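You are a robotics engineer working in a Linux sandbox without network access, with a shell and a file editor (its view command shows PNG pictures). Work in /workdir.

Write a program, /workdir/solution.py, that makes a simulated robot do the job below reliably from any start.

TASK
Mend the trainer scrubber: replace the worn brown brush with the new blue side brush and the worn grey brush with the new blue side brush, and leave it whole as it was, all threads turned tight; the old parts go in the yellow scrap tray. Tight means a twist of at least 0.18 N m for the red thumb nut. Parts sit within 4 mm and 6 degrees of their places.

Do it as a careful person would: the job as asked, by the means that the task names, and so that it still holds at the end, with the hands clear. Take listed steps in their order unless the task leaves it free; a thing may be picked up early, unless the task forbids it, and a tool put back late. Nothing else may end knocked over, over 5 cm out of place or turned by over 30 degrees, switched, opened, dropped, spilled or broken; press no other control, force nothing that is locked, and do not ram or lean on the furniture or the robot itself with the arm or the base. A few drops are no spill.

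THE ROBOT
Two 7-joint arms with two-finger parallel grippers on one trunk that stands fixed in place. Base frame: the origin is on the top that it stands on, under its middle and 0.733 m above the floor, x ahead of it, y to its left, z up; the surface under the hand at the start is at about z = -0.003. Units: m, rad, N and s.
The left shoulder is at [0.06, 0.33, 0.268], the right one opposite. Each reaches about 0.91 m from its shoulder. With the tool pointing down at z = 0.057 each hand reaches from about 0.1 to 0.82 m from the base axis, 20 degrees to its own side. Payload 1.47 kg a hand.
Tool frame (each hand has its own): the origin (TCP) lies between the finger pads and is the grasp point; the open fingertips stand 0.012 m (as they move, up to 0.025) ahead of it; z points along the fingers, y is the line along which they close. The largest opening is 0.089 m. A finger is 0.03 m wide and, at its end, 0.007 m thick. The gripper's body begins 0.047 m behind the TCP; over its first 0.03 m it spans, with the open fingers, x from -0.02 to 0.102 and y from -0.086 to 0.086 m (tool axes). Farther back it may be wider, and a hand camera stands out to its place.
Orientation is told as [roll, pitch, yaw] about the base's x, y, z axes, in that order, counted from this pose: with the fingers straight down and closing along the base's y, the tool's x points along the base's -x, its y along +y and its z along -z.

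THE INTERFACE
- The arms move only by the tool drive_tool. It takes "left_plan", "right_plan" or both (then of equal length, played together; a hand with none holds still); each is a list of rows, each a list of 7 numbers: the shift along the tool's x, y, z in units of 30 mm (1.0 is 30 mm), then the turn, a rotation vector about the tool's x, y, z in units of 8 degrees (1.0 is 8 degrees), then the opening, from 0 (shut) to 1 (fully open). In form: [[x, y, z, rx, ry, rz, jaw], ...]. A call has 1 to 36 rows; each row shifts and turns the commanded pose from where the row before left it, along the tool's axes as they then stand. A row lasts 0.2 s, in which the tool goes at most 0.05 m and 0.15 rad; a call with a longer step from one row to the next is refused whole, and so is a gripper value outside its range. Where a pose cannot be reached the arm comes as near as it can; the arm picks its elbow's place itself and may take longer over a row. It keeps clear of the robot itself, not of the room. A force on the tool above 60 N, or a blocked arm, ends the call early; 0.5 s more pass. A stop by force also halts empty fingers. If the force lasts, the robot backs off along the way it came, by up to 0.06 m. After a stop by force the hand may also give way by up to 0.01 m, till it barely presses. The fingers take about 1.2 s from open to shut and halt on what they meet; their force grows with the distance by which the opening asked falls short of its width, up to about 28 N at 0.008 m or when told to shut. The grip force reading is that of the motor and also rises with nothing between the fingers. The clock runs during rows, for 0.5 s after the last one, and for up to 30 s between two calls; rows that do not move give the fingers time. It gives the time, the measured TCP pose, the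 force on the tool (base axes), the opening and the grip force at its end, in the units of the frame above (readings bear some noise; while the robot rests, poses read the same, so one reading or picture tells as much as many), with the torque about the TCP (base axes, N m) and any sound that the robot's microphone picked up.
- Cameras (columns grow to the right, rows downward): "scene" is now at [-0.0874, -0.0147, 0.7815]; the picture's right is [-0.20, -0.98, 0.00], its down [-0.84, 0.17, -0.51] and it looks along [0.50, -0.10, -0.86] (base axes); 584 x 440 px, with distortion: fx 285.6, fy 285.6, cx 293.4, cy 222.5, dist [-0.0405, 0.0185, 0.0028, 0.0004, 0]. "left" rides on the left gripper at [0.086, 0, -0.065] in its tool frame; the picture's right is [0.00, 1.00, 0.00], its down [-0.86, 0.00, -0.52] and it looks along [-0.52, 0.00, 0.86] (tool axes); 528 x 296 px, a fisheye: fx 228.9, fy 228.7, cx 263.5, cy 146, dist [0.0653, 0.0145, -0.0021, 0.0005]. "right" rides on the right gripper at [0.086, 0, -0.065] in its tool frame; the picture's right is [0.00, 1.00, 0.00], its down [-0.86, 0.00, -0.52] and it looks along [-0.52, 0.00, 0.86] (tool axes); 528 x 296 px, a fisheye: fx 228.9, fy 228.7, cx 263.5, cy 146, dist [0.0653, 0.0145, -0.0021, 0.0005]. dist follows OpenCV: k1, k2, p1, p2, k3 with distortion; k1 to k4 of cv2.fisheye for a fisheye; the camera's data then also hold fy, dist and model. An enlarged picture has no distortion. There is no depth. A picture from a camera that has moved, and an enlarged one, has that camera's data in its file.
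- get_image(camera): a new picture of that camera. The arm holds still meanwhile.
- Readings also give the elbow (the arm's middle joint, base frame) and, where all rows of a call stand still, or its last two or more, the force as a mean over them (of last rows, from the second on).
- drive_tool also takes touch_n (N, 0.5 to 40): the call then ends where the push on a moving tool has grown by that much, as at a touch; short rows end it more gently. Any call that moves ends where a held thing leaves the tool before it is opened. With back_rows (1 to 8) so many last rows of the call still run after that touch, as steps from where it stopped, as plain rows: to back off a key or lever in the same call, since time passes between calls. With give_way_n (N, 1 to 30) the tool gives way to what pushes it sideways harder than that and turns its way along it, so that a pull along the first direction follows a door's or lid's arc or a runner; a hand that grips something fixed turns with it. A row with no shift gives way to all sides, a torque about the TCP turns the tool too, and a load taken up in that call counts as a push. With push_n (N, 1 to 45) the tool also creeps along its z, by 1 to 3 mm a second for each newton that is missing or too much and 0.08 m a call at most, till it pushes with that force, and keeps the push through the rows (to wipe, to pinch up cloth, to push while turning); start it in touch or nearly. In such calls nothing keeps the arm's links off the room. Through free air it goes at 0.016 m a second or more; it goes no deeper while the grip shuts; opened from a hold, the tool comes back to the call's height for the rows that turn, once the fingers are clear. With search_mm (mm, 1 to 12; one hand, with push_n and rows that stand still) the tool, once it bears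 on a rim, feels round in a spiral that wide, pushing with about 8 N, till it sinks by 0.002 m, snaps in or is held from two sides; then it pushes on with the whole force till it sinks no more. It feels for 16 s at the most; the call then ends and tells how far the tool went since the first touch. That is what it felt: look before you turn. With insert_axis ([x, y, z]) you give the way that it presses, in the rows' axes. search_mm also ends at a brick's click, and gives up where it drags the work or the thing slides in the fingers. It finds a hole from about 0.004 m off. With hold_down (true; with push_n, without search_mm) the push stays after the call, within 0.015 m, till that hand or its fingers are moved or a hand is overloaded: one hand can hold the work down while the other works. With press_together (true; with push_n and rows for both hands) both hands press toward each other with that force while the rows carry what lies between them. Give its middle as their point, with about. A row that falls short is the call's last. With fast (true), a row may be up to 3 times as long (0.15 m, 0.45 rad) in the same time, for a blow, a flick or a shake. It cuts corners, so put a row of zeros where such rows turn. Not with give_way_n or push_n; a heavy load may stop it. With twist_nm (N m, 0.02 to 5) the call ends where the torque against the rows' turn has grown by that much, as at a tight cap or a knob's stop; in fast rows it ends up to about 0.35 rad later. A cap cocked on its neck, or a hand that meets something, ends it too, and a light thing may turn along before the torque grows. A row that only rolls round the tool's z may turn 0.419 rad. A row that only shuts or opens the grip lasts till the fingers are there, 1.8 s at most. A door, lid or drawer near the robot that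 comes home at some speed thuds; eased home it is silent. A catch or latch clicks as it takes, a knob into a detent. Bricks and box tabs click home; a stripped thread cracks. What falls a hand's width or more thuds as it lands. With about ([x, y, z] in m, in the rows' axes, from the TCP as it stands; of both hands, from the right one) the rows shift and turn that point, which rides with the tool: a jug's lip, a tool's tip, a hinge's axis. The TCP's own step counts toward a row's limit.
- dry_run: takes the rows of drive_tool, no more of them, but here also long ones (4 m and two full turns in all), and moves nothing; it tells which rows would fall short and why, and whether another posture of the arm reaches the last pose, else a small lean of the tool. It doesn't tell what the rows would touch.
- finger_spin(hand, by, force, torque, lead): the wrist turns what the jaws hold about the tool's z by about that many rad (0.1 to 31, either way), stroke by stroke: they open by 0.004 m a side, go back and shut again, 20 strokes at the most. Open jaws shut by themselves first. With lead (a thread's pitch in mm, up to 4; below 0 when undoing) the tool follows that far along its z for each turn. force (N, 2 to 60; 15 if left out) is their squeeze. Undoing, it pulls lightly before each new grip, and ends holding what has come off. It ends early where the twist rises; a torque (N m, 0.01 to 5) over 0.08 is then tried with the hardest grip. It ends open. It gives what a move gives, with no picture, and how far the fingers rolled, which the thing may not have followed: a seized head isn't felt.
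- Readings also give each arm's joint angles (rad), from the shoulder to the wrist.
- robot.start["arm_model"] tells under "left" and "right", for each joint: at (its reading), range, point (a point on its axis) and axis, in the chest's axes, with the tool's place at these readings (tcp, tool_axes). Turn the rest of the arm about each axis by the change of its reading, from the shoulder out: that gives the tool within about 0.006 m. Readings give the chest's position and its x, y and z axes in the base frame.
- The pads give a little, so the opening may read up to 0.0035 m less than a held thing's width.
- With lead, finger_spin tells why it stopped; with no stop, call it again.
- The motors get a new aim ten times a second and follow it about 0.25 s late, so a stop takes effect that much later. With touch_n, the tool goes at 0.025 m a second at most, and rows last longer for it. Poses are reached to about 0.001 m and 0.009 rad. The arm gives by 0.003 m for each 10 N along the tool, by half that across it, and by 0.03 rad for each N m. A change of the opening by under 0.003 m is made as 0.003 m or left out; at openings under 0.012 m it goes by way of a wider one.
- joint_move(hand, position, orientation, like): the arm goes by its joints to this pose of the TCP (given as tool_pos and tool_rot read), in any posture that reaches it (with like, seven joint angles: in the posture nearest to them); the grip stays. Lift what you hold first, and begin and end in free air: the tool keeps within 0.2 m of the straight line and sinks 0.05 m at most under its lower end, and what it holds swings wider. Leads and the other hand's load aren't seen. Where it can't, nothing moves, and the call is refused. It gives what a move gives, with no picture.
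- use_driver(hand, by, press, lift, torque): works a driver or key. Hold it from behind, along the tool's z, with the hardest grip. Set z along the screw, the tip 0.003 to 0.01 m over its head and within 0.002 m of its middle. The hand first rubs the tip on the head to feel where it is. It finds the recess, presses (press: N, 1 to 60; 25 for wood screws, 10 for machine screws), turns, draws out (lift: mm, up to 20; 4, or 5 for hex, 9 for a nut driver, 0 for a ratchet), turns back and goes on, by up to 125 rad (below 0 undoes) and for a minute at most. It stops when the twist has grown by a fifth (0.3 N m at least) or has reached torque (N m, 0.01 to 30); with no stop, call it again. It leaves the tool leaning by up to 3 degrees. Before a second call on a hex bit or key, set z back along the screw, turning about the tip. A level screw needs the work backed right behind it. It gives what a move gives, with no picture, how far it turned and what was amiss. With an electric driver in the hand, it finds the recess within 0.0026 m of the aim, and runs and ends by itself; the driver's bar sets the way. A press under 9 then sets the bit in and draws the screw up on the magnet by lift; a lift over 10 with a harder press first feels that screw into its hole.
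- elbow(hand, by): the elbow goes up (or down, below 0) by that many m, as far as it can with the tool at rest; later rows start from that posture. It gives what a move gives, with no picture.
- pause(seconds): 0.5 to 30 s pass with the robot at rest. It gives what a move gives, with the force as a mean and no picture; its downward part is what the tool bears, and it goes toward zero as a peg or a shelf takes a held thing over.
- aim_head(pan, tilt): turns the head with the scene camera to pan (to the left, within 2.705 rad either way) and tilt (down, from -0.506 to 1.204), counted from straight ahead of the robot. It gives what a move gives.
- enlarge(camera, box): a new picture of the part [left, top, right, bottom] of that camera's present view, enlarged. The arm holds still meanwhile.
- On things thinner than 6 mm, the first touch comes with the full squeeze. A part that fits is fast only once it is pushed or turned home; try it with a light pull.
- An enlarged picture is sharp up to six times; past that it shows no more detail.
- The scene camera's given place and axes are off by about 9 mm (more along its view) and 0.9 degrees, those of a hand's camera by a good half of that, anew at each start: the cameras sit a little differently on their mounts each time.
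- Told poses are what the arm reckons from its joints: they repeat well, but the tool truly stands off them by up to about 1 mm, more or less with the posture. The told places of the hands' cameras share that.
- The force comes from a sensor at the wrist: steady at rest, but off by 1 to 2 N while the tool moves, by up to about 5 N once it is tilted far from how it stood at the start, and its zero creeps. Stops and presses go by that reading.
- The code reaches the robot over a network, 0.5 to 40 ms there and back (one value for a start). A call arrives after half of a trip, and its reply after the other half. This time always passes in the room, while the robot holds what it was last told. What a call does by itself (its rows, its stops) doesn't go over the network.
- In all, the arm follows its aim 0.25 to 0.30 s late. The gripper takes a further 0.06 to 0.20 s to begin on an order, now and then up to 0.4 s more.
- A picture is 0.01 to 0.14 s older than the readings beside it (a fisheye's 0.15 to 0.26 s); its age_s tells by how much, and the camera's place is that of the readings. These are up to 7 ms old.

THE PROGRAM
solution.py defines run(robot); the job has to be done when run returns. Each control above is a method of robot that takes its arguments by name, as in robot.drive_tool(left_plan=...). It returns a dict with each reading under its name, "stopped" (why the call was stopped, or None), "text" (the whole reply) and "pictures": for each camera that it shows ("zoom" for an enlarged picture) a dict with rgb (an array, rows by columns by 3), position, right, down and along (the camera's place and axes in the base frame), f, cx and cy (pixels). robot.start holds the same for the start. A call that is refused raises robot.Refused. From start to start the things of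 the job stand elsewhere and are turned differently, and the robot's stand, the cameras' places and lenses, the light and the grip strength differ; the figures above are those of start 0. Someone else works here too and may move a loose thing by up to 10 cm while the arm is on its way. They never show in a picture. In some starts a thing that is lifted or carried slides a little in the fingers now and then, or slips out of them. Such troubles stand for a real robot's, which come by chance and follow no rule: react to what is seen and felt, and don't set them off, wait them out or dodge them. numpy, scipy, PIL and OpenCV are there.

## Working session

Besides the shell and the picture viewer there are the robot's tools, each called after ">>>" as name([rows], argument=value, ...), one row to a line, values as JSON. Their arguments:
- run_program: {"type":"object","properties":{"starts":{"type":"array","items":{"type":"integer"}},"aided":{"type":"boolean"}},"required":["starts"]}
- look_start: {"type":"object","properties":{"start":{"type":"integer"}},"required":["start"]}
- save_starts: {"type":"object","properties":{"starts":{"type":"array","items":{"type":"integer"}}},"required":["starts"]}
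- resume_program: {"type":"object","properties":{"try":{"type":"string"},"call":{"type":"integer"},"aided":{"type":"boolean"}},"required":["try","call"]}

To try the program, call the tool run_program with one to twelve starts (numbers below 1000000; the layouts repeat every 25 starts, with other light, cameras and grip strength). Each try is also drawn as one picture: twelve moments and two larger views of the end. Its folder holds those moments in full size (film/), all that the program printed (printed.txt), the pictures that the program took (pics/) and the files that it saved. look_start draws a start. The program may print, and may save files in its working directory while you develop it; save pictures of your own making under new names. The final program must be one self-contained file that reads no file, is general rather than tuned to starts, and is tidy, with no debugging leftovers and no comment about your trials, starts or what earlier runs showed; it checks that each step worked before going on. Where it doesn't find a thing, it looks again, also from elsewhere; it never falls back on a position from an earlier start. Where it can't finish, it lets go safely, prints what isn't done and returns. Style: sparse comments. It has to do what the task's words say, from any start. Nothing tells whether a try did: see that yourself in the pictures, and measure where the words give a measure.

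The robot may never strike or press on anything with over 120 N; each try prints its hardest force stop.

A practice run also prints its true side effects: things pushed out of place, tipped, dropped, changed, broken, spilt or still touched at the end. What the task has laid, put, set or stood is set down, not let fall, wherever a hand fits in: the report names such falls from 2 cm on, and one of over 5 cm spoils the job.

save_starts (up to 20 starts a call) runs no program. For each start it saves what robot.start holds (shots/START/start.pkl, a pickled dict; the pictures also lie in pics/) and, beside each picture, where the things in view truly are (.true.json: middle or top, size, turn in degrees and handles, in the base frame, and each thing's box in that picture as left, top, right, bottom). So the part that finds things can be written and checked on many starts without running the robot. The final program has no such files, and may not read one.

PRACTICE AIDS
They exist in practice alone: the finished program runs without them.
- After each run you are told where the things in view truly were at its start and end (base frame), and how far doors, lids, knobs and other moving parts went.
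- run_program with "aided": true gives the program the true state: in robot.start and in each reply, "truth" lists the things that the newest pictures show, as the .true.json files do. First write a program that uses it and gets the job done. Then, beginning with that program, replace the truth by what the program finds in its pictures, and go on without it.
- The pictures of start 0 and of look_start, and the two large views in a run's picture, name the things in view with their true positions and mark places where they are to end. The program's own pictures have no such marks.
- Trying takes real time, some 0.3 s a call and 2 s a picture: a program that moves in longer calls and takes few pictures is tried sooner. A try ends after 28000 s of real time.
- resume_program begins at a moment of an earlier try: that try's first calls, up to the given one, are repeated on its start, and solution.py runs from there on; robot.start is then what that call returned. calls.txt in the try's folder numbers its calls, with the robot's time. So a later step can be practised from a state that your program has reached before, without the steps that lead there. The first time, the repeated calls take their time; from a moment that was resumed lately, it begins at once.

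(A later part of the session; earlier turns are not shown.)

>>> run_program(starts=[296,297,298,299,300,301,302,303,304,305,306,307])

```text
start 296: the program ran to its end; ended at 986 s after 631 calls; force stops 0; side effects: none; picture: runs/062_start296/film.png
truly, at the start (base frame, m): trainer scrubber base middle [0.471, -0.031, 0.081], turned -6.0 degrees; silver tie bar middle [0.471, -0.031, 0.135], turned -6.0 degrees; blue side brush middle [0.243, -0.095, 0.057], turned 52.0 degrees; blue side brush middle [0.351, -0.215, 0.022], turned 1.0 degrees; red thumb nut middle [0.399, -0.024, 0.152], turned 22.0 degrees; red thumb nut middle [0.543, -0.039, 0.151], turned -6.0 degrees; worn brown brush middle [0.399, -0.024, 0.075], turned -6.0 degrees; worn grey brush middle [0.543, -0.039, 0.075], turned -6.0 degrees; scrap tray top [0.848, -0.053, -0.001], turned 1.0 degrees; scrubber leaflet middle [0.605, 0.238, 0.127], turned -6.0 degrees; scrubber work board middle [0.462, -0.021, 0.001], turned -6.0 degrees
truly, at the end (base frame, m): trainer scrubber base middle [0.471, -0.032, 0.081], turned -6.0 degrees; silver tie bar middle [0.472, -0.032, 0.135], turned -6.0 degrees; blue side brush middle [0.4, -0.026, 0.075], turned 89.0 degrees; blue side brush middle [0.542, -0.039, 0.075], turned 91.0 degrees; red thumb nut middle [0.399, -0.025, 0.151], turned 113.0 degrees; red thumb nut middle [0.543, -0.039, 0.151], turned -86.0 degrees; worn brown brush middle [0.848, -0.11, 0.049], turned -91.0 degrees; worn grey brush middle [0.826, 0.0, 0.049], turned -94.0 degrees; scrap tray top [0.848, -0.053, -0.001], turned 1.0 degrees; scrubber leaflet middle [0.605, 0.238, 0.127], turned -6.0 degrees
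The scrubber is mended.

start 297: the program ran to its end; ended at 992 s after 648 calls; force stops 0; side effects: none; picture: runs/062_start297/film.png
truly, at the start (base frame, m): trainer scrubber base middle [0.356, 0.121, 0.08], turned -95.0 degrees; silver tie bar middle [0.356, 0.121, 0.134], turned -95.0 degrees; blue side brush middle [0.336, 0.371, 0.056], turned 81.0 degrees; blue side brush middle [0.398, 0.276, 0.056], turned -78.0 degrees; red thumb nut middle [0.362, 0.193, 0.15], turned -95.0 degrees; red thumb nut middle [0.349, 0.05, 0.15], turned -95.0 degrees; worn brown brush middle [0.362, 0.193, 0.074], turned -95.0 degrees; worn grey brush middle [0.349, 0.05, 0.074], turned -95.0 degrees; scrap tray top [0.348, -0.266, -0.003], turned -89.0 degrees; scrubber leaflet middle [0.631, 0.052, 0.126], turned -90.0 degrees; scrubber work board middle [0.367, 0.13, -0.001], turned -95.0 degrees
truly, at the end (base frame, m): trainer scrubber base middle [0.356, 0.121, 0.08], turned -95.0 degrees; silver tie bar middle [0.356, 0.121, 0.134], turned -96.0 degrees; blue side brush middle [0.349, 0.049, 0.074], turned 26.0 degrees; blue side brush middle [0.363, 0.193, 0.074], turned -37.0 degrees; red thumb nut middle [0.363, 0.193, 0.15], turned -173.0 degrees; red thumb nut middle [0.349, 0.05, 0.15], turned 179.0 degrees; worn brown brush middle [0.291, -0.267, 0.048], turned 171.0 degrees; worn grey brush middle [0.402, -0.266, 0.048], turned -141.0 degrees; scrap tray top [0.348, -0.266, -0.003], turned -89.0 degrees
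The scrubber is mended.

start 298: the simulator could not run this start; take another

start 299: the program ran to its end; ended at 1032 s after 663 calls; force stops 0; side effects: none; picture: runs/062_start299/film.png
truly, at the start (base frame, m): trainer scrubber base middle [0.476, -0.027, 0.084], turned -5.0 degrees; silver tie bar middle [0.476, -0.027, 0.138], turned -5.0 degrees; blue side brush middle [0.229, -0.05, 0.06], turned 23.0 degrees; blue side brush middle [0.288, -0.154, 0.048], turned 40.0 degrees; red thumb nut middle [0.405, -0.021, 0.154], turned 93.0 degrees; red thumb nut middle [0.548, -0.033, 0.154], turned -5.0 degrees; worn brown brush middle [0.405, -0.021, 0.078], turned -5.0 degrees; worn grey brush middle [0.548, -0.033, 0.078], turned -5.0 degrees; scrap tray top [0.858, -0.03, 0.002], turned 12.0 degrees; scrubber leaflet middle [0.542, 0.275, 0.13], turned -5.0 degrees; scrubber work board middle [0.467, -0.016, 0.004], turned -5.0 degrees
truly, at the end (base frame, m): trainer scrubber base middle [0.476, -0.027, 0.084], turned -5.0 degrees; silver tie bar middle [0.476, -0.027, 0.138], turned -5.0 degrees; blue side brush middle [0.405, -0.021, 0.078], turned -5.0 degrees; blue side brush middle [0.548, -0.032, 0.078], turned 80.0 degrees; red thumb nut middle [0.404, -0.021, 0.154], turned 20.0 degrees; red thumb nut middle [0.548, -0.033, 0.154], turned -89.0 degrees; worn brown brush middle [0.846, -0.087, 0.052], turned -93.0 degrees; worn grey brush middle [0.823, 0.018, 0.052], turned -92.0 degrees; scrap tray top [0.858, -0.03, 0.002], turned 12.0 degrees; scrubber leaflet middle [0.542, 0.275, 0.13], turned -5.0 degrees
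The scrubber is mended.

start 300: the program ran to its end; ended at 1063 s after 669 calls; force stops 0; side effects: none; picture: runs/062_start300/film.png
truly, at the start (base frame, m): trainer scrubber base middle [0.568, -0.037, 0.083], turned 175.0 degrees; silver tie bar middle [0.568, -0.037, 0.137], turned 175.0 degrees; blue side brush middle [0.799, -0.009, 0.059], turned -159.0 degrees; blue side brush middle [0.732, -0.089, 0.059], turned 157.0 degrees; red thumb nut middle [0.639, -0.044, 0.154], turned -49.0 degrees; red thumb nut middle [0.496, -0.03, 0.154], turned 137.0 degrees; worn brown brush middle [0.639, -0.044, 0.077], turned 175.0 degrees; worn grey brush middle [0.496, -0.03, 0.077], turned 175.0 degrees; scrap tray top [0.188, -0.005, 0.001], turned -157.0 degrees; scrubber leaflet middle [0.539, -0.317, 0.129], turned 170.0 degrees
truly, at the end (base frame, m): trainer scrubber base middle [0.568, -0.037, 0.083], turned 175.0 degrees; silver tie bar middle [0.568, -0.037, 0.137], turned 175.0 degrees; blue side brush middle [0.64, -0.043, 0.077], turned -140.0 degrees; blue side brush middle [0.497, -0.03, 0.077], turned -178.0 degrees; red thumb nut middle [0.639, -0.043, 0.153], turned -126.0 degrees; red thumb nut middle [0.496, -0.03, 0.153], turned 62.0 degrees; worn brown brush middle [0.169, 0.047, 0.051], turned -140.0 degrees; worn grey brush middle [0.209, -0.056, 0.051], turned 143.0 degrees; scrap tray top [0.188, -0.005, 0.001], turned -157.0 degrees; scrubber leaflet middle [0.539, -0.317, 0.129], turned 170.0 degrees
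The scrubber is mended.

start 301: the program ran to its end; ended at 972 s after 614 calls; force stops 0; side effects: none; picture: runs/062_start301/film.png
truly, at the start (base frame, m): trainer scrubber base middle [0.517, -0.011, 0.08], turned 180.0 degrees; silver tie bar middle [0.517, -0.011, 0.134], turned 180.0 degrees; blue side brush middle [0.8, 0.161, 0.021], turned -7.0 degrees; blue side brush middle [0.68, -0.046, 0.056], turned 118.0 degrees; red thumb nut middle [0.589, -0.011, 0.15], turned 5.0 degrees; red thumb nut middle [0.445, -0.011, 0.152], turned 131.0 degrees; worn brown brush middle [0.589, -0.011, 0.074], turned 180.0 degrees; worn grey brush middle [0.445, -0.011, 0.074], turned 180.0 degrees; scrap tray top [0.157, -0.019, -0.003], turned -177.0 degrees; scrubber leaflet middle [0.561, -0.281, 0.126], turned -178.0 degrees; scrubber work board middle [0.527, -0.021, -0.001], turned 180.0 degrees
truly, at the end (base frame, m): trainer scrubber base middle [0.517, -0.011, 0.08], turned 180.0 degrees; silver tie bar middle [0.518, -0.01, 0.134], turned 180.0 degrees; blue side brush middle [0.589, -0.011, 0.074], turned -176.0 degrees; blue side brush middle [0.445, -0.011, 0.074], turned 148.0 degrees; red thumb nut middle [0.589, -0.011, 0.15], turned -109.0 degrees; red thumb nut middle [0.445, -0.011, 0.15], turned -111.0 degrees; worn brown brush middle [0.159, -0.076, 0.048], turned 133.0 degrees; worn grey brush middle [0.154, 0.036, 0.048], turned 169.0 degrees; scrap tray top [0.157, -0.02, -0.003], turned -177.0 degrees; scrubber leaflet middle [0.561, -0.281, 0.126], turned -178.0 degrees
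The scrubber is mended.

start 302: the program ran to its end; ended at 968 s after 609 calls; force stops 0; side effects: none; picture: runs/062_start302/film.png
truly, at the start (base frame, m): trainer scrubber base middle [0.474, -0.005, 0.078], turned -3.0 degrees; silver tie bar middle [0.474, -0.005, 0.132], turned -3.0 degrees; blue side brush middle [0.225, -0.047, 0.054], turned 11.0 degrees; blue side brush middle [0.315, -0.13, 0.044], turned 79.0 degrees; red thumb nut middle [0.402, -0.001, 0.148], turned -3.0 degrees; red thumb nut middle [0.546, -0.009, 0.149], turned -74.0 degrees; worn brown brush middle [0.402, -0.001, 0.072], turned -3.0 degrees; worn grey brush middle [0.546, -0.009, 0.072], turned -3.0 degrees; scrap tray top [0.825, -0.042, -0.004], turned -5.0 degrees; scrubber leaflet middle [0.582, 0.273, 0.124], turned -3.0 degrees; scrubber work board middle [0.465, 0.005, -0.002], turned -3.0 degrees
truly, at the end (base frame, m): trainer scrubber base middle [0.474, -0.005, 0.078], turned -3.0 degrees; silver tie bar middle [0.475, -0.005, 0.132], turned -4.0 degrees; blue side brush middle [0.403, -0.002, 0.072], turned -23.0 degrees; blue side brush middle [0.546, -0.009, 0.072], turned 130.0 degrees; red thumb nut middle [0.402, -0.001, 0.148], turned -88.0 degrees; red thumb nut middle [0.546, -0.009, 0.148], turned -33.0 degrees; worn brown brush middle [0.822, -0.096, 0.046], turned -75.0 degrees; worn grey brush middle [0.807, 0.013, 0.046], turned -25.0 degrees; scrap tray top [0.825, -0.042, -0.004], turned -5.0 degrees; scrubber leaflet middle [0.582, 0.273, 0.124], turned -3.0 degrees
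The scrubber is mended.

start 303: the program ran to its end; ended at 1173 s after 733 calls; force stops 0; side effects: none; picture: runs/062_start303/film.png
truly, at the start (base frame, m): trainer scrubber base middle [0.509, -0.07, 0.078], turned 173.0 degrees; silver tie bar middle [0.509, -0.07, 0.132], turned 173.0 degrees; blue side brush middle [0.708, -0.049, 0.054], turned 173.0 degrees; blue side brush middle [0.722, 0.042, 0.042], turned -32.0 degrees; red thumb nut middle [0.58, -0.079, 0.148], turned 14.0 degrees; red thumb nut middle [0.438, -0.062, 0.148], turned 173.0 degrees; worn brown brush middle [0.58, -0.079, 0.072], turned 173.0 degrees; worn grey brush middle [0.438, -0.062, 0.072], turned 173.0 degrees; scrap tray top [0.148, -0.077, -0.005], turned 161.0 degrees; scrubber leaflet middle [0.491, -0.343, 0.124], turned 170.0 degrees
truly, at the end (base frame, m): trainer scrubber base middle [0.509, -0.07, 0.078], turned 173.0 degrees; silver tie bar middle [0.51, -0.069, 0.132], turned 173.0 degrees; blue side brush middle [0.438, -0.06, 0.072], turned -177.0 degrees; blue side brush middle [0.581, -0.079, 0.072], turned -59.0 degrees; red thumb nut middle [0.581, -0.079, 0.148], turned 54.0 degrees; red thumb nut middle [0.438, -0.061, 0.148], turned 121.0 degrees; worn brown brush middle [0.167, -0.025, 0.046], turned -168.0 degrees; worn grey brush middle [0.13, -0.13, 0.046], turned -114.0 degrees; scrap tray top [0.148, -0.077, -0.005], turned 161.0 degrees; scrubber leaflet middle [0.491, -0.343, 0.124], turned 170.0 degrees
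The scrubber is mended.

start 304: the program ran to its end; ended at 995 s after 634 calls; force stops 0; side effects: none; picture: runs/062_start304/film.png
truly, at the start (base frame, m): trainer scrubber base middle [0.499, 0.07, 0.085], turned 7.0 degrees; silver tie bar middle [0.499, 0.07, 0.139], turned 7.0 degrees; blue side brush middle [0.287, -0.056, 0.061], turned 89.0 degrees; blue side brush middle [0.363, -0.129, 0.025], turned 178.0 degrees; red thumb nut middle [0.428, 0.062, 0.156], turned -8.0 degrees; red thumb nut middle [0.571, 0.078, 0.155], turned -166.0 degrees; worn brown brush middle [0.428, 0.062, 0.079], turned 7.0 degrees; worn grey brush middle [0.571, 0.078, 0.079], turned 7.0 degrees; scrap tray top [0.877, 0.156, 0.002], turned 4.0 degrees; scrubber leaflet middle [0.392, 0.33, 0.131], turned 12.0 degrees
truly, at the end (base frame, m): trainer scrubber base middle [0.499, 0.07, 0.085], turned 7.0 degrees; silver tie bar middle [0.499, 0.069, 0.139], turned 7.0 degrees; blue side brush middle [0.427, 0.061, 0.079], turned 108.0 degrees; blue side brush middle [0.571, 0.078, 0.079], turned 107.0 degrees; red thumb nut middle [0.427, 0.061, 0.155], turned 58.0 degrees; red thumb nut middle [0.57, 0.078, 0.155], turned -170.0 degrees; worn brown brush middle [0.86, 0.098, 0.053], turned -40.0 degrees; worn grey brush middle [0.85, 0.209, 0.053], turned -26.0 degrees; scrap tray top [0.877, 0.156, 0.002], turned 4.0 degrees; scrubber leaflet middle [0.392, 0.33, 0.131], turned 12.0 degrees
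The scrubber is mended.

start 305: the program ran to its end; ended at 1013 s after 636 calls; force stops 0; side effects: none; picture: runs/062_start305/film.png
truly, at the start (base frame, m): trainer scrubber base middle [0.281, -0.183, 0.084], turned -40.0 degrees; silver tie bar middle [0.281, -0.183, 0.138], turned -40.0 degrees; blue side brush middle [0.0, -0.162, 0.024], turned -35.0 degrees; blue side brush middle [0.411, -0.259, 0.06], turned 160.0 degrees; red thumb nut middle [0.226, -0.137, 0.156], turned -84.0 degrees; red thumb nut middle [0.337, -0.229, 0.154], turned -40.0 degrees; worn brown brush middle [0.226, -0.137, 0.078], turned -40.0 degrees; worn grey brush middle [0.337, -0.229, 0.078], turned -40.0 degrees; scrap tray top [0.559, -0.402, 0.001], turned -34.0 degrees; scrubber leaflet middle [0.533, -0.031, 0.13], turned -39.0 degrees; yellow scrap tray middle [0.559, -0.402, 0.017], turned -34.0 degrees
truly, at the end (base frame, m): trainer scrubber base middle [0.281, -0.183, 0.084], turned -40.0 degrees; silver tie bar middle [0.281, -0.183, 0.138], turned -39.0 degrees; blue side brush middle [0.336, -0.228, 0.078], turned -145.0 degrees; blue side brush middle [0.225, -0.137, 0.078], turned -152.0 degrees; red thumb nut middle [0.225, -0.137, 0.154], turned 122.0 degrees; red thumb nut middle [0.336, -0.229, 0.154], turned -176.0 degrees; worn brown brush middle [0.528, -0.448, 0.052], turned -104.0 degrees; worn grey brush middle [0.589, -0.357, 0.052], turned -64.0 degrees; scrap tray top [0.559, -0.402, 0.001], turned -34.0 degrees; scrubber leaflet middle [0.533, -0.031, 0.13], turned -39.0 degrees
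The scrubber is mended.

start 306: the program ran to its end; ended at 1033 s after 677 calls; force stops 0; side effects: none; picture: runs/062_start306/film.png
truly, at the start (base frame, m): trainer scrubber base middle [0.515, -0.064, 0.081], turned 174.0 degrees; silver tie bar middle [0.515, -0.064, 0.135], turned 174.0 degrees; blue side brush middle [0.73, 0.015, 0.057], turned 48.0 degrees; blue side brush middle [0.703, -0.138, 0.057], turned 174.0 degrees; red thumb nut middle [0.587, -0.071, 0.152], turned 48.0 degrees; red thumb nut middle [0.443, -0.056, 0.152], turned -151.0 degrees; worn brown brush middle [0.587, -0.071, 0.075], turned 174.0 degrees; worn grey brush middle [0.443, -0.056, 0.075], turned 174.0 degrees; scrap tray top [0.161, -0.055, -0.002], turned 179.0 degrees; scrubber leaflet middle [0.471, -0.333, 0.127], turned 176.0 degrees; yellow scrap tray middle [0.161, -0.055, 0.014], turned 179.0 degrees; scrubber work board middle [0.524, -0.075, 0.0], turned 174.0 degrees
truly, at the end (base frame, m): trainer scrubber base middle [0.515, -0.064, 0.081], turned 175.0 degrees; silver tie bar middle [0.516, -0.064, 0.135], turned 174.0 degrees; blue side brush middle [0.587, -0.071, 0.075], turned -51.0 degrees; blue side brush middle [0.444, -0.057, 0.075], turned -169.0 degrees; red thumb nut middle [0.587, -0.071, 0.151], turned 69.0 degrees; red thumb nut middle [0.444, -0.057, 0.151], turned -115.0 degrees; worn brown brush middle [0.163, -0.002, 0.049], turned -121.0 degrees; worn grey brush middle [0.156, -0.11, 0.049], turned 153.0 degrees; scrap tray top [0.161, -0.055, -0.002], turned 179.0 degrees; scrubber leaflet middle [0.471, -0.333, 0.127], turned 176.0 degrees
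The scrubber is mended.

start 307: the program ran to its end; ended at 953 s after 612 calls; force stops 0; side effects: none; picture: runs/062_start307/film.png
truly, at the start (base frame, m): trainer scrubber base middle [0.407, 0.036, 0.077], turned 3.0 degrees; silver tie bar middle [0.407, 0.036, 0.131], turned 3.0 degrees; blue side brush middle [0.173, -0.076, 0.053], turned 63.0 degrees; blue side brush middle [0.199, 0.095, 0.053], turned 38.0 degrees; red thumb nut middle [0.335, 0.033, 0.147], turned 3.0 degrees; red thumb nut middle [0.479, 0.039, 0.147], turned 3.0 degrees; worn brown brush middle [0.335, 0.033, 0.071], turned 3.0 degrees; worn grey brush middle [0.479, 0.039, 0.071], turned 3.0 degrees; scrap tray top [0.788, 0.048, -0.006], turned 26.0 degrees; scrubber leaflet middle [0.407, 0.313, 0.123], turned 1.0 degrees
truly, at the end (base frame, m): trainer scrubber base middle [0.407, 0.036, 0.077], turned 3.0 degrees; silver tie bar middle [0.408, 0.035, 0.131], turned 3.0 degrees; blue side brush middle [0.479, 0.039, 0.071], turned 99.0 degrees; blue side brush middle [0.335, 0.032, 0.071], turned 17.0 degrees; red thumb nut middle [0.335, 0.033, 0.147], turned -74.0 degrees; red thumb nut middle [0.479, 0.04, 0.147], turned -76.0 degrees; worn brown brush middle [0.766, 0.097, 0.045], turned -64.0 degrees; worn grey brush middle [0.81, -0.004, 0.045], turned -34.0 degrees; scrap tray top [0.788, 0.048, -0.006], turned 26.0 degrees; scrubber leaflet middle [0.407, 0.313, 0.123], turned 1.0 degrees
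The scrubber is mended.
```

```bash
cd /workdir; cmp solution.py final_h.py && cat src/*.py | cmp - solution.py && cmp solution.py runs/062_start307/solution.py && echo same; python lint.py; grep -nE 'DBG|truth|open\(|pickle|print\(' solution.py | cut -c1-140; grep -nE '# ' solution.py | grep -v -- '-----' | sed 's/  */ /g' | cut -c1-130
```

```text
same
unused local bar_edges {'eye'}
unused def run
undefined set()
2129:            print("The scrubber is mended.")
2131:            print(f"Stopped: {trouble}. Not done: {'; '.join(step[0] for step in steps)}.")
16:# Sizes of the parts. Heights on the scrubber count from its underside.
536: # The bar mirrors the nut, more faintly.
583: # Something in front may hide a piece of the outline.
643:# Edges of the parts, as rows of a point and its tangent, for an eye given in the part's axes.
978: # An upper arm that leans back may be swung to either side.
1196: # A few points that hang in the air over the work, far from all others, are mismatches.
1537: # Where something covers a part of the tray, its edges tell more than its outline.
1590: # The lower corners of the fingertips stay just above the part's underside.
1628: # The table surely spans whatever stands on it.
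1652: # The first brush leaves the second a spot that a hand gets to.
1691: ease -= [0, 0.5] # It goes back the way round that it was.
1900: # Once it is over the stud, a part may rub on its way down.
1912: # A bar that is cocked on its studs settles when it is let go.
```

View /workdir/runs/062_start304/film.png

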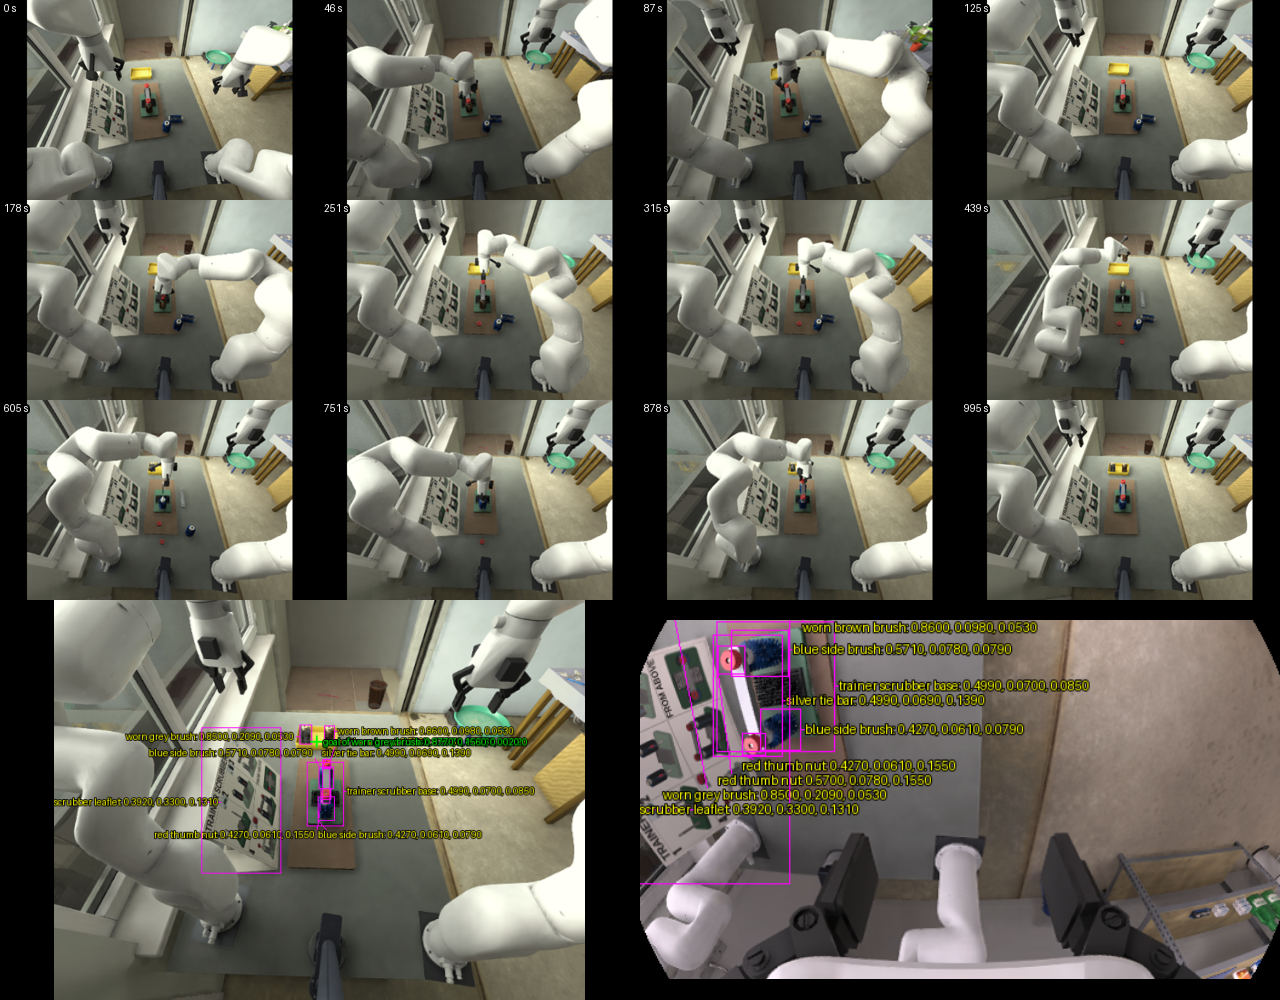

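>>> run_program(starts=[308,309,310,311,312,313,314,315,316,317,318,319])

```text
start 308: the program ran to its end; ended at 1077 s after 676 calls; force stops 0; side effects: none; picture: runs/063_start308/film.png
truly, at the start (base frame, m): trainer scrubber base middle [0.303, -0.191, 0.082], turned -40.0 degrees; silver tie bar middle [0.303, -0.191, 0.136], turned -40.0 degrees; blue side brush middle [0.075, -0.09, 0.058], turned -124.0 degrees; blue side brush middle [0.158, -0.127, 0.058], turned 165.0 degrees; red thumb nut middle [0.247, -0.145, 0.153], turned -68.0 degrees; red thumb nut middle [0.358, -0.237, 0.152], turned -40.0 degrees; worn brown brush middle [0.247, -0.145, 0.076], turned -40.0 degrees; worn grey brush middle [0.358, -0.237, 0.076], turned -40.0 degrees; scrap tray top [0.627, -0.419, -0.001], turned -61.0 degrees; scrubber leaflet middle [0.545, -0.01, 0.128], turned -37.0 degrees; scrubber work board middle [0.301, -0.177, 0.001], turned -40.0 degrees
truly, at the end (base frame, m): trainer scrubber base middle [0.303, -0.191, 0.082], turned -40.0 degrees; silver tie bar middle [0.303, -0.192, 0.136], turned -40.0 degrees; blue side brush middle [0.358, -0.237, 0.076], turned -80.0 degrees; blue side brush middle [0.247, -0.145, 0.076], turned 153.0 degrees; red thumb nut middle [0.247, -0.145, 0.152], turned -151.0 degrees; red thumb nut middle [0.358, -0.237, 0.152], turned 4.0 degrees; worn brown brush middle [0.676, -0.392, 0.05], turned -81.0 degrees; worn grey brush middle [0.579, -0.445, 0.05], turned -71.0 degrees; scrap tray top [0.628, -0.419, -0.001], turned -61.0 degrees; scrubber leaflet middle [0.545, -0.01, 0.128], turned -37.0 degrees
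The scrubber is mended.

start 309: the program ran to its end; ended at 969 s after 631 calls; force stops 0; side effects: none; picture: runs/063_start309/film.png
truly, at the start (base frame, m): trainer scrubber base middle [0.495, -0.01, 0.078], turned 179.0 degrees; silver tie bar middle [0.495, -0.01, 0.132], turned 179.0 degrees; blue side brush middle [0.743, 0.083, 0.054], turned 69.0 degrees; blue side brush middle [0.676, -0.029, 0.054], turned 156.0 degrees; red thumb nut middle [0.567, -0.012, 0.148], turned 179.0 degrees; red thumb nut middle [0.423, -0.009, 0.15], turned -49.0 degrees; worn brown brush middle [0.567, -0.012, 0.072], turned 179.0 degrees; worn grey brush middle [0.423, -0.009, 0.072], turned 179.0 degrees; scrap tray top [0.154, -0.027, -0.004], turned 178.0 degrees
truly, at the end (base frame, m): trainer scrubber base middle [0.496, -0.01, 0.078], turned 179.0 degrees; silver tie bar middle [0.497, -0.01, 0.132], turned 178.0 degrees; blue side brush middle [0.424, -0.008, 0.072], turned -83.0 degrees; blue side brush middle [0.568, -0.012, 0.072], turned 163.0 degrees; red thumb nut middle [0.568, -0.012, 0.148], turned 126.0 degrees; red thumb nut middle [0.424, -0.008, 0.148], turned 59.0 degrees; worn brown brush middle [0.154, -0.083, 0.046], turned 133.0 degrees; worn grey brush middle [0.156, 0.027, 0.046], turned 163.0 degrees; scrap tray top [0.154, -0.027, -0.004], turned 178.0 degrees
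The scrubber is mended.

start 310: the program ran to its end; ended at 949 s after 624 calls; force stops 0; side effects: none; picture: runs/063_start310/film.png
truly, at the start (base frame, m): trainer scrubber base middle [0.414, 0.026, 0.083], turned 6.0 degrees; silver tie bar middle [0.414, 0.026, 0.137], turned 6.0 degrees; blue side brush middle [0.208, -0.094, 0.059], turned -8.0 degrees; blue side brush middle [0.265, 0.016, 0.059], turned -109.0 degrees; red thumb nut middle [0.342, 0.019, 0.154], turned 67.0 degrees; red thumb nut middle [0.485, 0.034, 0.154], turned -163.0 degrees; worn brown brush middle [0.342, 0.019, 0.077], turned 6.0 degrees; worn grey brush middle [0.485, 0.034, 0.077], turned 6.0 degrees; scrap tray top [0.814, 0.1, 0.0], turned 8.0 degrees; scrubber work board middle [0.403, 0.035, 0.002], turned 6.0 degrees
truly, at the end (base frame, m): trainer scrubber base middle [0.414, 0.026, 0.083], turned 6.0 degrees; silver tie bar middle [0.414, 0.025, 0.137], turned 6.0 degrees; blue side brush middle [0.343, 0.019, 0.077], turned 45.0 degrees; blue side brush middle [0.486, 0.034, 0.077], turned 127.0 degrees; red thumb nut middle [0.343, 0.019, 0.153], turned 86.0 degrees; red thumb nut middle [0.486, 0.033, 0.153], turned -129.0 degrees; worn brown brush middle [0.786, 0.151, 0.051], turned 153.0 degrees; worn grey brush middle [0.798, 0.042, 0.051], turned 28.0 degrees; scrap tray top [0.814, 0.1, 0.0], turned 8.0 degrees
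The scrubber is mended.

start 311: the program ran to its end; ended at 925 s after 593 calls; force stops 0; side effects: none; picture: runs/063_start311/film.png
truly, at the start (base frame, m): trainer scrubber base middle [0.498, -0.042, 0.08], turned -6.0 degrees; silver tie bar middle [0.498, -0.042, 0.134], turned -6.0 degrees; blue side brush middle [0.29, -0.121, 0.056], turned -18.0 degrees; blue side brush middle [0.31, 0.034, 0.056], turned -6.0 degrees; red thumb nut middle [0.426, -0.034, 0.151], turned 35.0 degrees; red thumb nut middle [0.569, -0.05, 0.151], turned 25.0 degrees; worn brown brush middle [0.426, -0.034, 0.074], turned -6.0 degrees; worn grey brush middle [0.569, -0.05, 0.074], turned -6.0 degrees; scrap tray top [0.883, -0.068, -0.003], turned 12.0 degrees; scrubber leaflet middle [0.626, 0.22, 0.126], turned -12.0 degrees
truly, at the end (base frame, m): trainer scrubber base middle [0.498, -0.042, 0.08], turned -6.0 degrees; silver tie bar middle [0.497, -0.042, 0.134], turned -6.0 degrees; blue side brush middle [0.427, -0.034, 0.074], turned -22.0 degrees; blue side brush middle [0.57, -0.05, 0.074], turned -55.0 degrees; red thumb nut middle [0.426, -0.034, 0.15], turned 65.0 degrees; red thumb nut middle [0.57, -0.05, 0.15], turned 66.0 degrees; worn brown brush middle [0.874, -0.127, 0.048], turned 2.0 degrees; worn grey brush middle [0.847, -0.019, 0.048], turned -87.0 degrees; scrap tray top [0.883, -0.068, -0.003], turned 12.0 degrees; scrubber leaflet middle [0.626, 0.22, 0.126], turned -12.0 degrees
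The scrubber is mended.

start 312: the program ran to its end; ended at 1137 s after 713 calls; force stops 0; side effects: none; picture: runs/063_start312/film.png
truly, at the start (base frame, m): trainer scrubber base middle [0.282, 0.156, 0.077], turned -89.0 degrees; silver tie bar middle [0.282, 0.156, 0.131], turned -89.0 degrees; blue side brush middle [0.234, 0.35, 0.053], turned -89.0 degrees; blue side brush middle [0.369, 0.37, 0.053], turned -14.0 degrees; red thumb nut middle [0.281, 0.228, 0.147], turned -89.0 degrees; red thumb nut middle [0.283, 0.084, 0.147], turned -89.0 degrees; worn brown brush middle [0.281, 0.228, 0.071], turned -89.0 degrees; worn grey brush middle [0.283, 0.084, 0.071], turned -89.0 degrees; scrap tray top [0.328, -0.239, -0.005], turned -104.0 degrees; scrubber leaflet middle [0.562, 0.065, 0.123], turned -86.0 degrees
truly, at the end (base frame, m): trainer scrubber base middle [0.282, 0.155, 0.077], turned -89.0 degrees; silver tie bar middle [0.282, 0.155, 0.131], turned -90.0 degrees; blue side brush middle [0.281, 0.227, 0.071], turned -119.0 degrees; blue side brush middle [0.283, 0.083, 0.071], turned -67.0 degrees; red thumb nut middle [0.281, 0.227, 0.147], turned 163.0 degrees; red thumb nut middle [0.283, 0.083, 0.147], turned 6.0 degrees; worn brown brush middle [0.382, -0.252, 0.045], turned -119.0 degrees; worn grey brush middle [0.275, -0.227, 0.045], turned -114.0 degrees; scrap tray top [0.328, -0.239, -0.005], turned -104.0 degrees
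The scrubber is mended.

start 313: the program ran to its end; ended at 996 s after 620 calls; force stops 0; side effects: none; picture: runs/063_start313/film.png
truly, at the start (base frame, m): trainer scrubber base middle [0.498, 0.069, 0.085], turned 7.0 degrees; silver tie bar middle [0.498, 0.069, 0.139], turned 7.0 degrees; blue side brush middle [0.291, -0.039, 0.061], turned -87.0 degrees; blue side brush middle [0.342, 0.048, 0.061], turned -102.0 degrees; red thumb nut middle [0.427, 0.061, 0.155], turned 7.0 degrees; red thumb nut middle [0.57, 0.078, 0.155], turned 7.0 degrees; worn brown brush middle [0.427, 0.061, 0.079], turned 7.0 degrees; worn grey brush middle [0.57, 0.078, 0.079], turned 7.0 degrees; scrap tray top [0.877, 0.112, 0.003], turned 18.0 degrees; scrubber leaflet middle [0.446, 0.37, 0.131], turned 7.0 degrees; scrubber work board middle [0.487, 0.078, 0.005], turned 7.0 degrees
truly, at the end (base frame, m): trainer scrubber base middle [0.498, 0.07, 0.085], turned 7.0 degrees; silver tie bar middle [0.498, 0.069, 0.139], turned 7.0 degrees; blue side brush middle [0.427, 0.061, 0.079], turned -44.0 degrees; blue side brush middle [0.569, 0.078, 0.079], turned 16.0 degrees; red thumb nut middle [0.426, 0.062, 0.155], turned -28.0 degrees; red thumb nut middle [0.569, 0.078, 0.155], turned -54.0 degrees; worn brown brush middle [0.862, 0.165, 0.053], turned -7.0 degrees; worn grey brush middle [0.874, 0.053, 0.053], turned 123.0 degrees; scrap tray top [0.877, 0.112, 0.003], turned 18.0 degrees; scrubber leaflet middle [0.446, 0.37, 0.131], turned 7.0 degrees
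The scrubber is mended.

start 314: the program ran to its end; ended at 135 s after 111 calls; force stops 0; side effects: none; picture: runs/063_start314/film.png
truly, at the start (base frame, m): trainer scrubber base middle [0.549, -0.033, 0.078], turned 176.0 degrees; silver tie bar middle [0.549, -0.033, 0.132], turned 176.0 degrees; blue side brush middle [0.694, 0.046, 0.054], turned -180.0 degrees; red thumb nut middle [0.477, -0.028, 0.149], turned -56.0 degrees; worn brown brush middle [0.621, -0.037, 0.072], turned -180.0 degrees; worn grey brush middle [0.477, -0.027, 0.072], turned -129.0 degrees; scrap tray top [0.188, -0.006, -0.004], turned 169.0 degrees; scrubber leaflet middle [0.655, -0.075, 0.135], turned -135.0 degrees
truly, at the end (base frame, m): trainer scrubber base middle [0.549, -0.033, 0.078], turned 176.0 degrees; worn grey brush middle [0.477, -0.027, 0.072], turned -130.0 degrees; scrap tray top [0.188, -0.006, -0.004], turned 169.0 degrees; scrubber leaflet middle [0.628, -0.06, 0.128], turned -142.0 degrees
Stopped: the scrubber was not found. Not done: undo the first thumb nut; undo the second thumb nut; take off the tie bar; put the worn brown brush in the tray; fit the first blue brush; put the worn grey brush in the tray; fit the second blue brush; put the tie bar back; screw the first thumb nut on tight; screw the second thumb nut on tight.

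start 315: the program ran to its end; ended at 939 s after 601 calls; force stops 0; side effects: none; picture: runs/063_start315/film.png
truly, at the start (base frame, m): trainer scrubber base middle [0.466, 0.042, 0.081], turned 5.0 degrees; silver tie bar middle [0.466, 0.042, 0.135], turned 5.0 degrees; blue side brush middle [0.229, -0.068, 0.057], turned 112.0 degrees; blue side brush middle [0.268, 0.035, 0.057], turned -75.0 degrees; red thumb nut middle [0.394, 0.037, 0.151], turned 5.0 degrees; red thumb nut middle [0.538, 0.048, 0.153], turned -118.0 degrees; worn brown brush middle [0.394, 0.037, 0.075], turned 5.0 degrees; worn grey brush middle [0.538, 0.048, 0.075], turned 5.0 degrees; scrap tray top [0.826, 0.112, -0.002], turned 19.0 degrees; scrubber work board middle [0.455, 0.051, 0.0], turned 5.0 degrees
truly, at the end (base frame, m): trainer scrubber base middle [0.466, 0.042, 0.081], turned 5.0 degrees; silver tie bar middle [0.466, 0.042, 0.135], turned 5.0 degrees; blue side brush middle [0.394, 0.036, 0.075], turned 152.0 degrees; blue side brush middle [0.538, 0.048, 0.075], turned -95.0 degrees; red thumb nut middle [0.394, 0.036, 0.151], turned -73.0 degrees; red thumb nut middle [0.538, 0.048, 0.151], turned 39.0 degrees; worn brown brush middle [0.788, 0.158, 0.049], turned -27.0 degrees; worn grey brush middle [0.844, 0.06, 0.049], turned -41.0 degrees; scrap tray top [0.826, 0.112, -0.002], turned 19.0 degrees; scrubber leaflet middle [0.653, 0.467, 0.119], turned 16.0 degrees
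The scrubber is mended.

start 316: the program ran to its end; ended at 716 s after 369 calls; force stops 0; side effects: none; picture: runs/063_start316/film.png
truly, at the start (base frame, m): trainer scrubber base middle [0.487, 0.014, 0.086], turned 1.0 degrees; silver tie bar middle [0.487, 0.014, 0.14], turned 1.0 degrees; blue side brush middle [0.278, -0.128, 0.05], turned -127.0 degrees; blue side brush middle [0.319, 0.034, 0.062], turned -173.0 degrees; red thumb nut middle [0.415, 0.013, 0.159], turned -49.0 degrees; red thumb nut middle [0.559, 0.016, 0.157], turned 153.0 degrees; worn brown brush middle [0.415, 0.013, 0.08], turned 1.0 degrees; worn grey brush middle [0.559, 0.016, 0.08], turned 1.0 degrees; scrap tray top [0.877, 0.03, 0.004], turned -20.0 degrees; scrubber leaflet middle [0.534, 0.305, 0.133], turned 0.0 degrees; scrubber work board middle [0.477, 0.024, 0.006], turned 1.0 degrees
truly, at the end (base frame, m): trainer scrubber base middle [0.487, 0.014, 0.086], turned 1.0 degrees; silver tie bar middle [0.471, -0.148, 0.007], turned 1.0 degrees; blue side brush middle [0.416, 0.012, 0.08], turned -91.0 degrees; blue side brush middle [0.319, 0.034, 0.062], turned -173.0 degrees; red thumb nut middle [0.168, 0.009, 0.008], turned 146.0 degrees; red thumb nut middle [0.165, 0.108, 0.008], turned 129.0 degrees; worn brown brush middle [0.824, -0.017, 0.054], turned 44.0 degrees; worn grey brush middle [0.559, 0.016, 0.08], turned 1.0 degrees; scrap tray top [0.877, 0.03, 0.004], turned -20.0 degrees; scrubber leaflet middle [0.534, 0.305, 0.133], turned 0.0 degrees
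Stopped: no hand gets at the worn grey brush. Not done: put the worn grey brush in the tray; fit the second blue brush; put the tie bar back; screw the first thumb nut on tight; screw the second thumb nut on tight.

start 317: the program ran to its end; ended at 947 s after 600 calls; force stops 0; side effects: none; picture: runs/063_start317/film.png
truly, at the start (base frame, m): trainer scrubber base middle [0.312, -0.155, 0.078], turned -40.0 degrees; silver tie bar middle [0.312, -0.155, 0.132], turned -40.0 degrees; blue side brush middle [0.101, -0.037, 0.054], turned -165.0 degrees; blue side brush middle [0.177, 0.013, 0.054], turned -116.0 degrees; red thumb nut middle [0.257, -0.108, 0.149], turned 43.0 degrees; red thumb nut middle [0.367, -0.201, 0.149], turned -117.0 degrees; worn brown brush middle [0.257, -0.108, 0.072], turned -40.0 degrees; worn grey brush middle [0.367, -0.201, 0.072], turned -40.0 degrees; scrap tray top [0.625, -0.372, -0.005], turned -13.0 degrees; scrubber leaflet middle [0.523, 0.038, 0.124], turned -39.0 degrees; scrubber work board middle [0.31, -0.141, -0.003], turned -40.0 degrees
truly, at the end (base frame, m): trainer scrubber base middle [0.312, -0.155, 0.078], turned -40.0 degrees; silver tie bar middle [0.312, -0.155, 0.132], turned -40.0 degrees; blue side brush middle [0.367, -0.201, 0.072], turned -140.0 degrees; blue side brush middle [0.257, -0.108, 0.072], turned -66.0 degrees; red thumb nut middle [0.257, -0.108, 0.148], turned -173.0 degrees; red thumb nut middle [0.367, -0.201, 0.148], turned -177.0 degrees; worn brown brush middle [0.612, -0.426, 0.046], turned -97.0 degrees; worn grey brush middle [0.638, -0.319, 0.046], turned -42.0 degrees; scrap tray top [0.625, -0.372, -0.005], turned -13.0 degrees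; scrubber leaflet middle [0.523, 0.038, 0.124], turned -39.0 degrees
The scrubber is mended.

start 318: the program ran to its end; ended at 988 s after 642 calls; force stops 0; side effects: none; picture: runs/063_start318/film.png
truly, at the start (base frame, m): trainer scrubber base middle [0.465, 0.018, 0.077], turned 0.0 degrees; silver tie bar middle [0.465, 0.018, 0.131], turned 0.0 degrees; blue side brush middle [0.249, -0.122, 0.041], turned 116.0 degrees; blue side brush middle [0.468, -0.076, 0.053], turned -72.0 degrees; red thumb nut middle [0.393, 0.018, 0.147], turned 0.0 degrees; red thumb nut middle [0.537, 0.018, 0.149], turned -72.0 degrees; worn brown brush middle [0.393, 0.018, 0.071], turned 0.0 degrees; worn grey brush middle [0.537, 0.018, 0.071], turned 0.0 degrees; scrap tray top [0.835, 0.001, -0.005], turned -13.0 degrees; scrubber leaflet middle [0.55, 0.295, 0.123], turned -5.0 degrees
truly, at the end (base frame, m): trainer scrubber base middle [0.465, 0.018, 0.077], turned 0.0 degrees; silver tie bar middle [0.464, 0.017, 0.131], turned 0.0 degrees; blue side brush middle [0.393, 0.018, 0.071], turned 136.0 degrees; blue side brush middle [0.537, 0.017, 0.071], turned -54.0 degrees; red thumb nut middle [0.393, 0.018, 0.147], turned -77.0 degrees; red thumb nut middle [0.537, 0.018, 0.147], turned 68.0 degrees; worn brown brush middle [0.822, -0.053, 0.045], turned -68.0 degrees; worn grey brush middle [0.824, 0.06, 0.045], turned 57.0 degrees; scrap tray top [0.835, 0.001, -0.005], turned -13.0 degrees; scrubber leaflet middle [0.55, 0.295, 0.123], turned -5.0 degrees
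The scrubber is mended.

start 319: the program ran to its end; ended at 962 s after 606 calls; force stops 0; side effects: none; picture: runs/063_start319/film.png
truly, at the start (base frame, m): trainer scrubber base middle [0.35, 0.147, 0.086], turned -92.0 degrees; silver tie bar middle [0.35, 0.147, 0.14], turned -92.0 degrees; blue side brush middle [0.288, 0.376, 0.062], turned -173.0 degrees; blue side brush middle [0.419, 0.356, 0.062], turned -20.0 degrees; red thumb nut middle [0.352, 0.219, 0.156], turned -92.0 degrees; red thumb nut middle [0.348, 0.075, 0.157], turned -102.0 degrees; worn brown brush middle [0.352, 0.219, 0.08], turned -92.0 degrees; worn grey brush middle [0.348, 0.075, 0.08], turned -92.0 degrees; scrap tray top [0.355, -0.239, 0.004], turned -88.0 degrees; scrubber work board middle [0.36, 0.157, 0.006], turned -92.0 degrees
truly, at the end (base frame, m): trainer scrubber base middle [0.349, 0.147, 0.086], turned -92.0 degrees; silver tie bar middle [0.349, 0.147, 0.14], turned -91.0 degrees; blue side brush middle [0.351, 0.219, 0.08], turned 153.0 degrees; blue side brush middle [0.347, 0.074, 0.08], turned -64.0 degrees; red thumb nut middle [0.351, 0.219, 0.156], turned -172.0 degrees; red thumb nut middle [0.347, 0.075, 0.156], turned -70.0 degrees; worn brown brush middle [0.299, -0.239, 0.054], turned -144.0 degrees; worn grey brush middle [0.409, -0.239, 0.054], turned -103.0 degrees; scrap tray top [0.355, -0.239, 0.004], turned -88.0 degrees; scrubber leaflet middle [0.625, 0.187, 0.132], turned -89.0 degrees
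The scrubber is mended.
```

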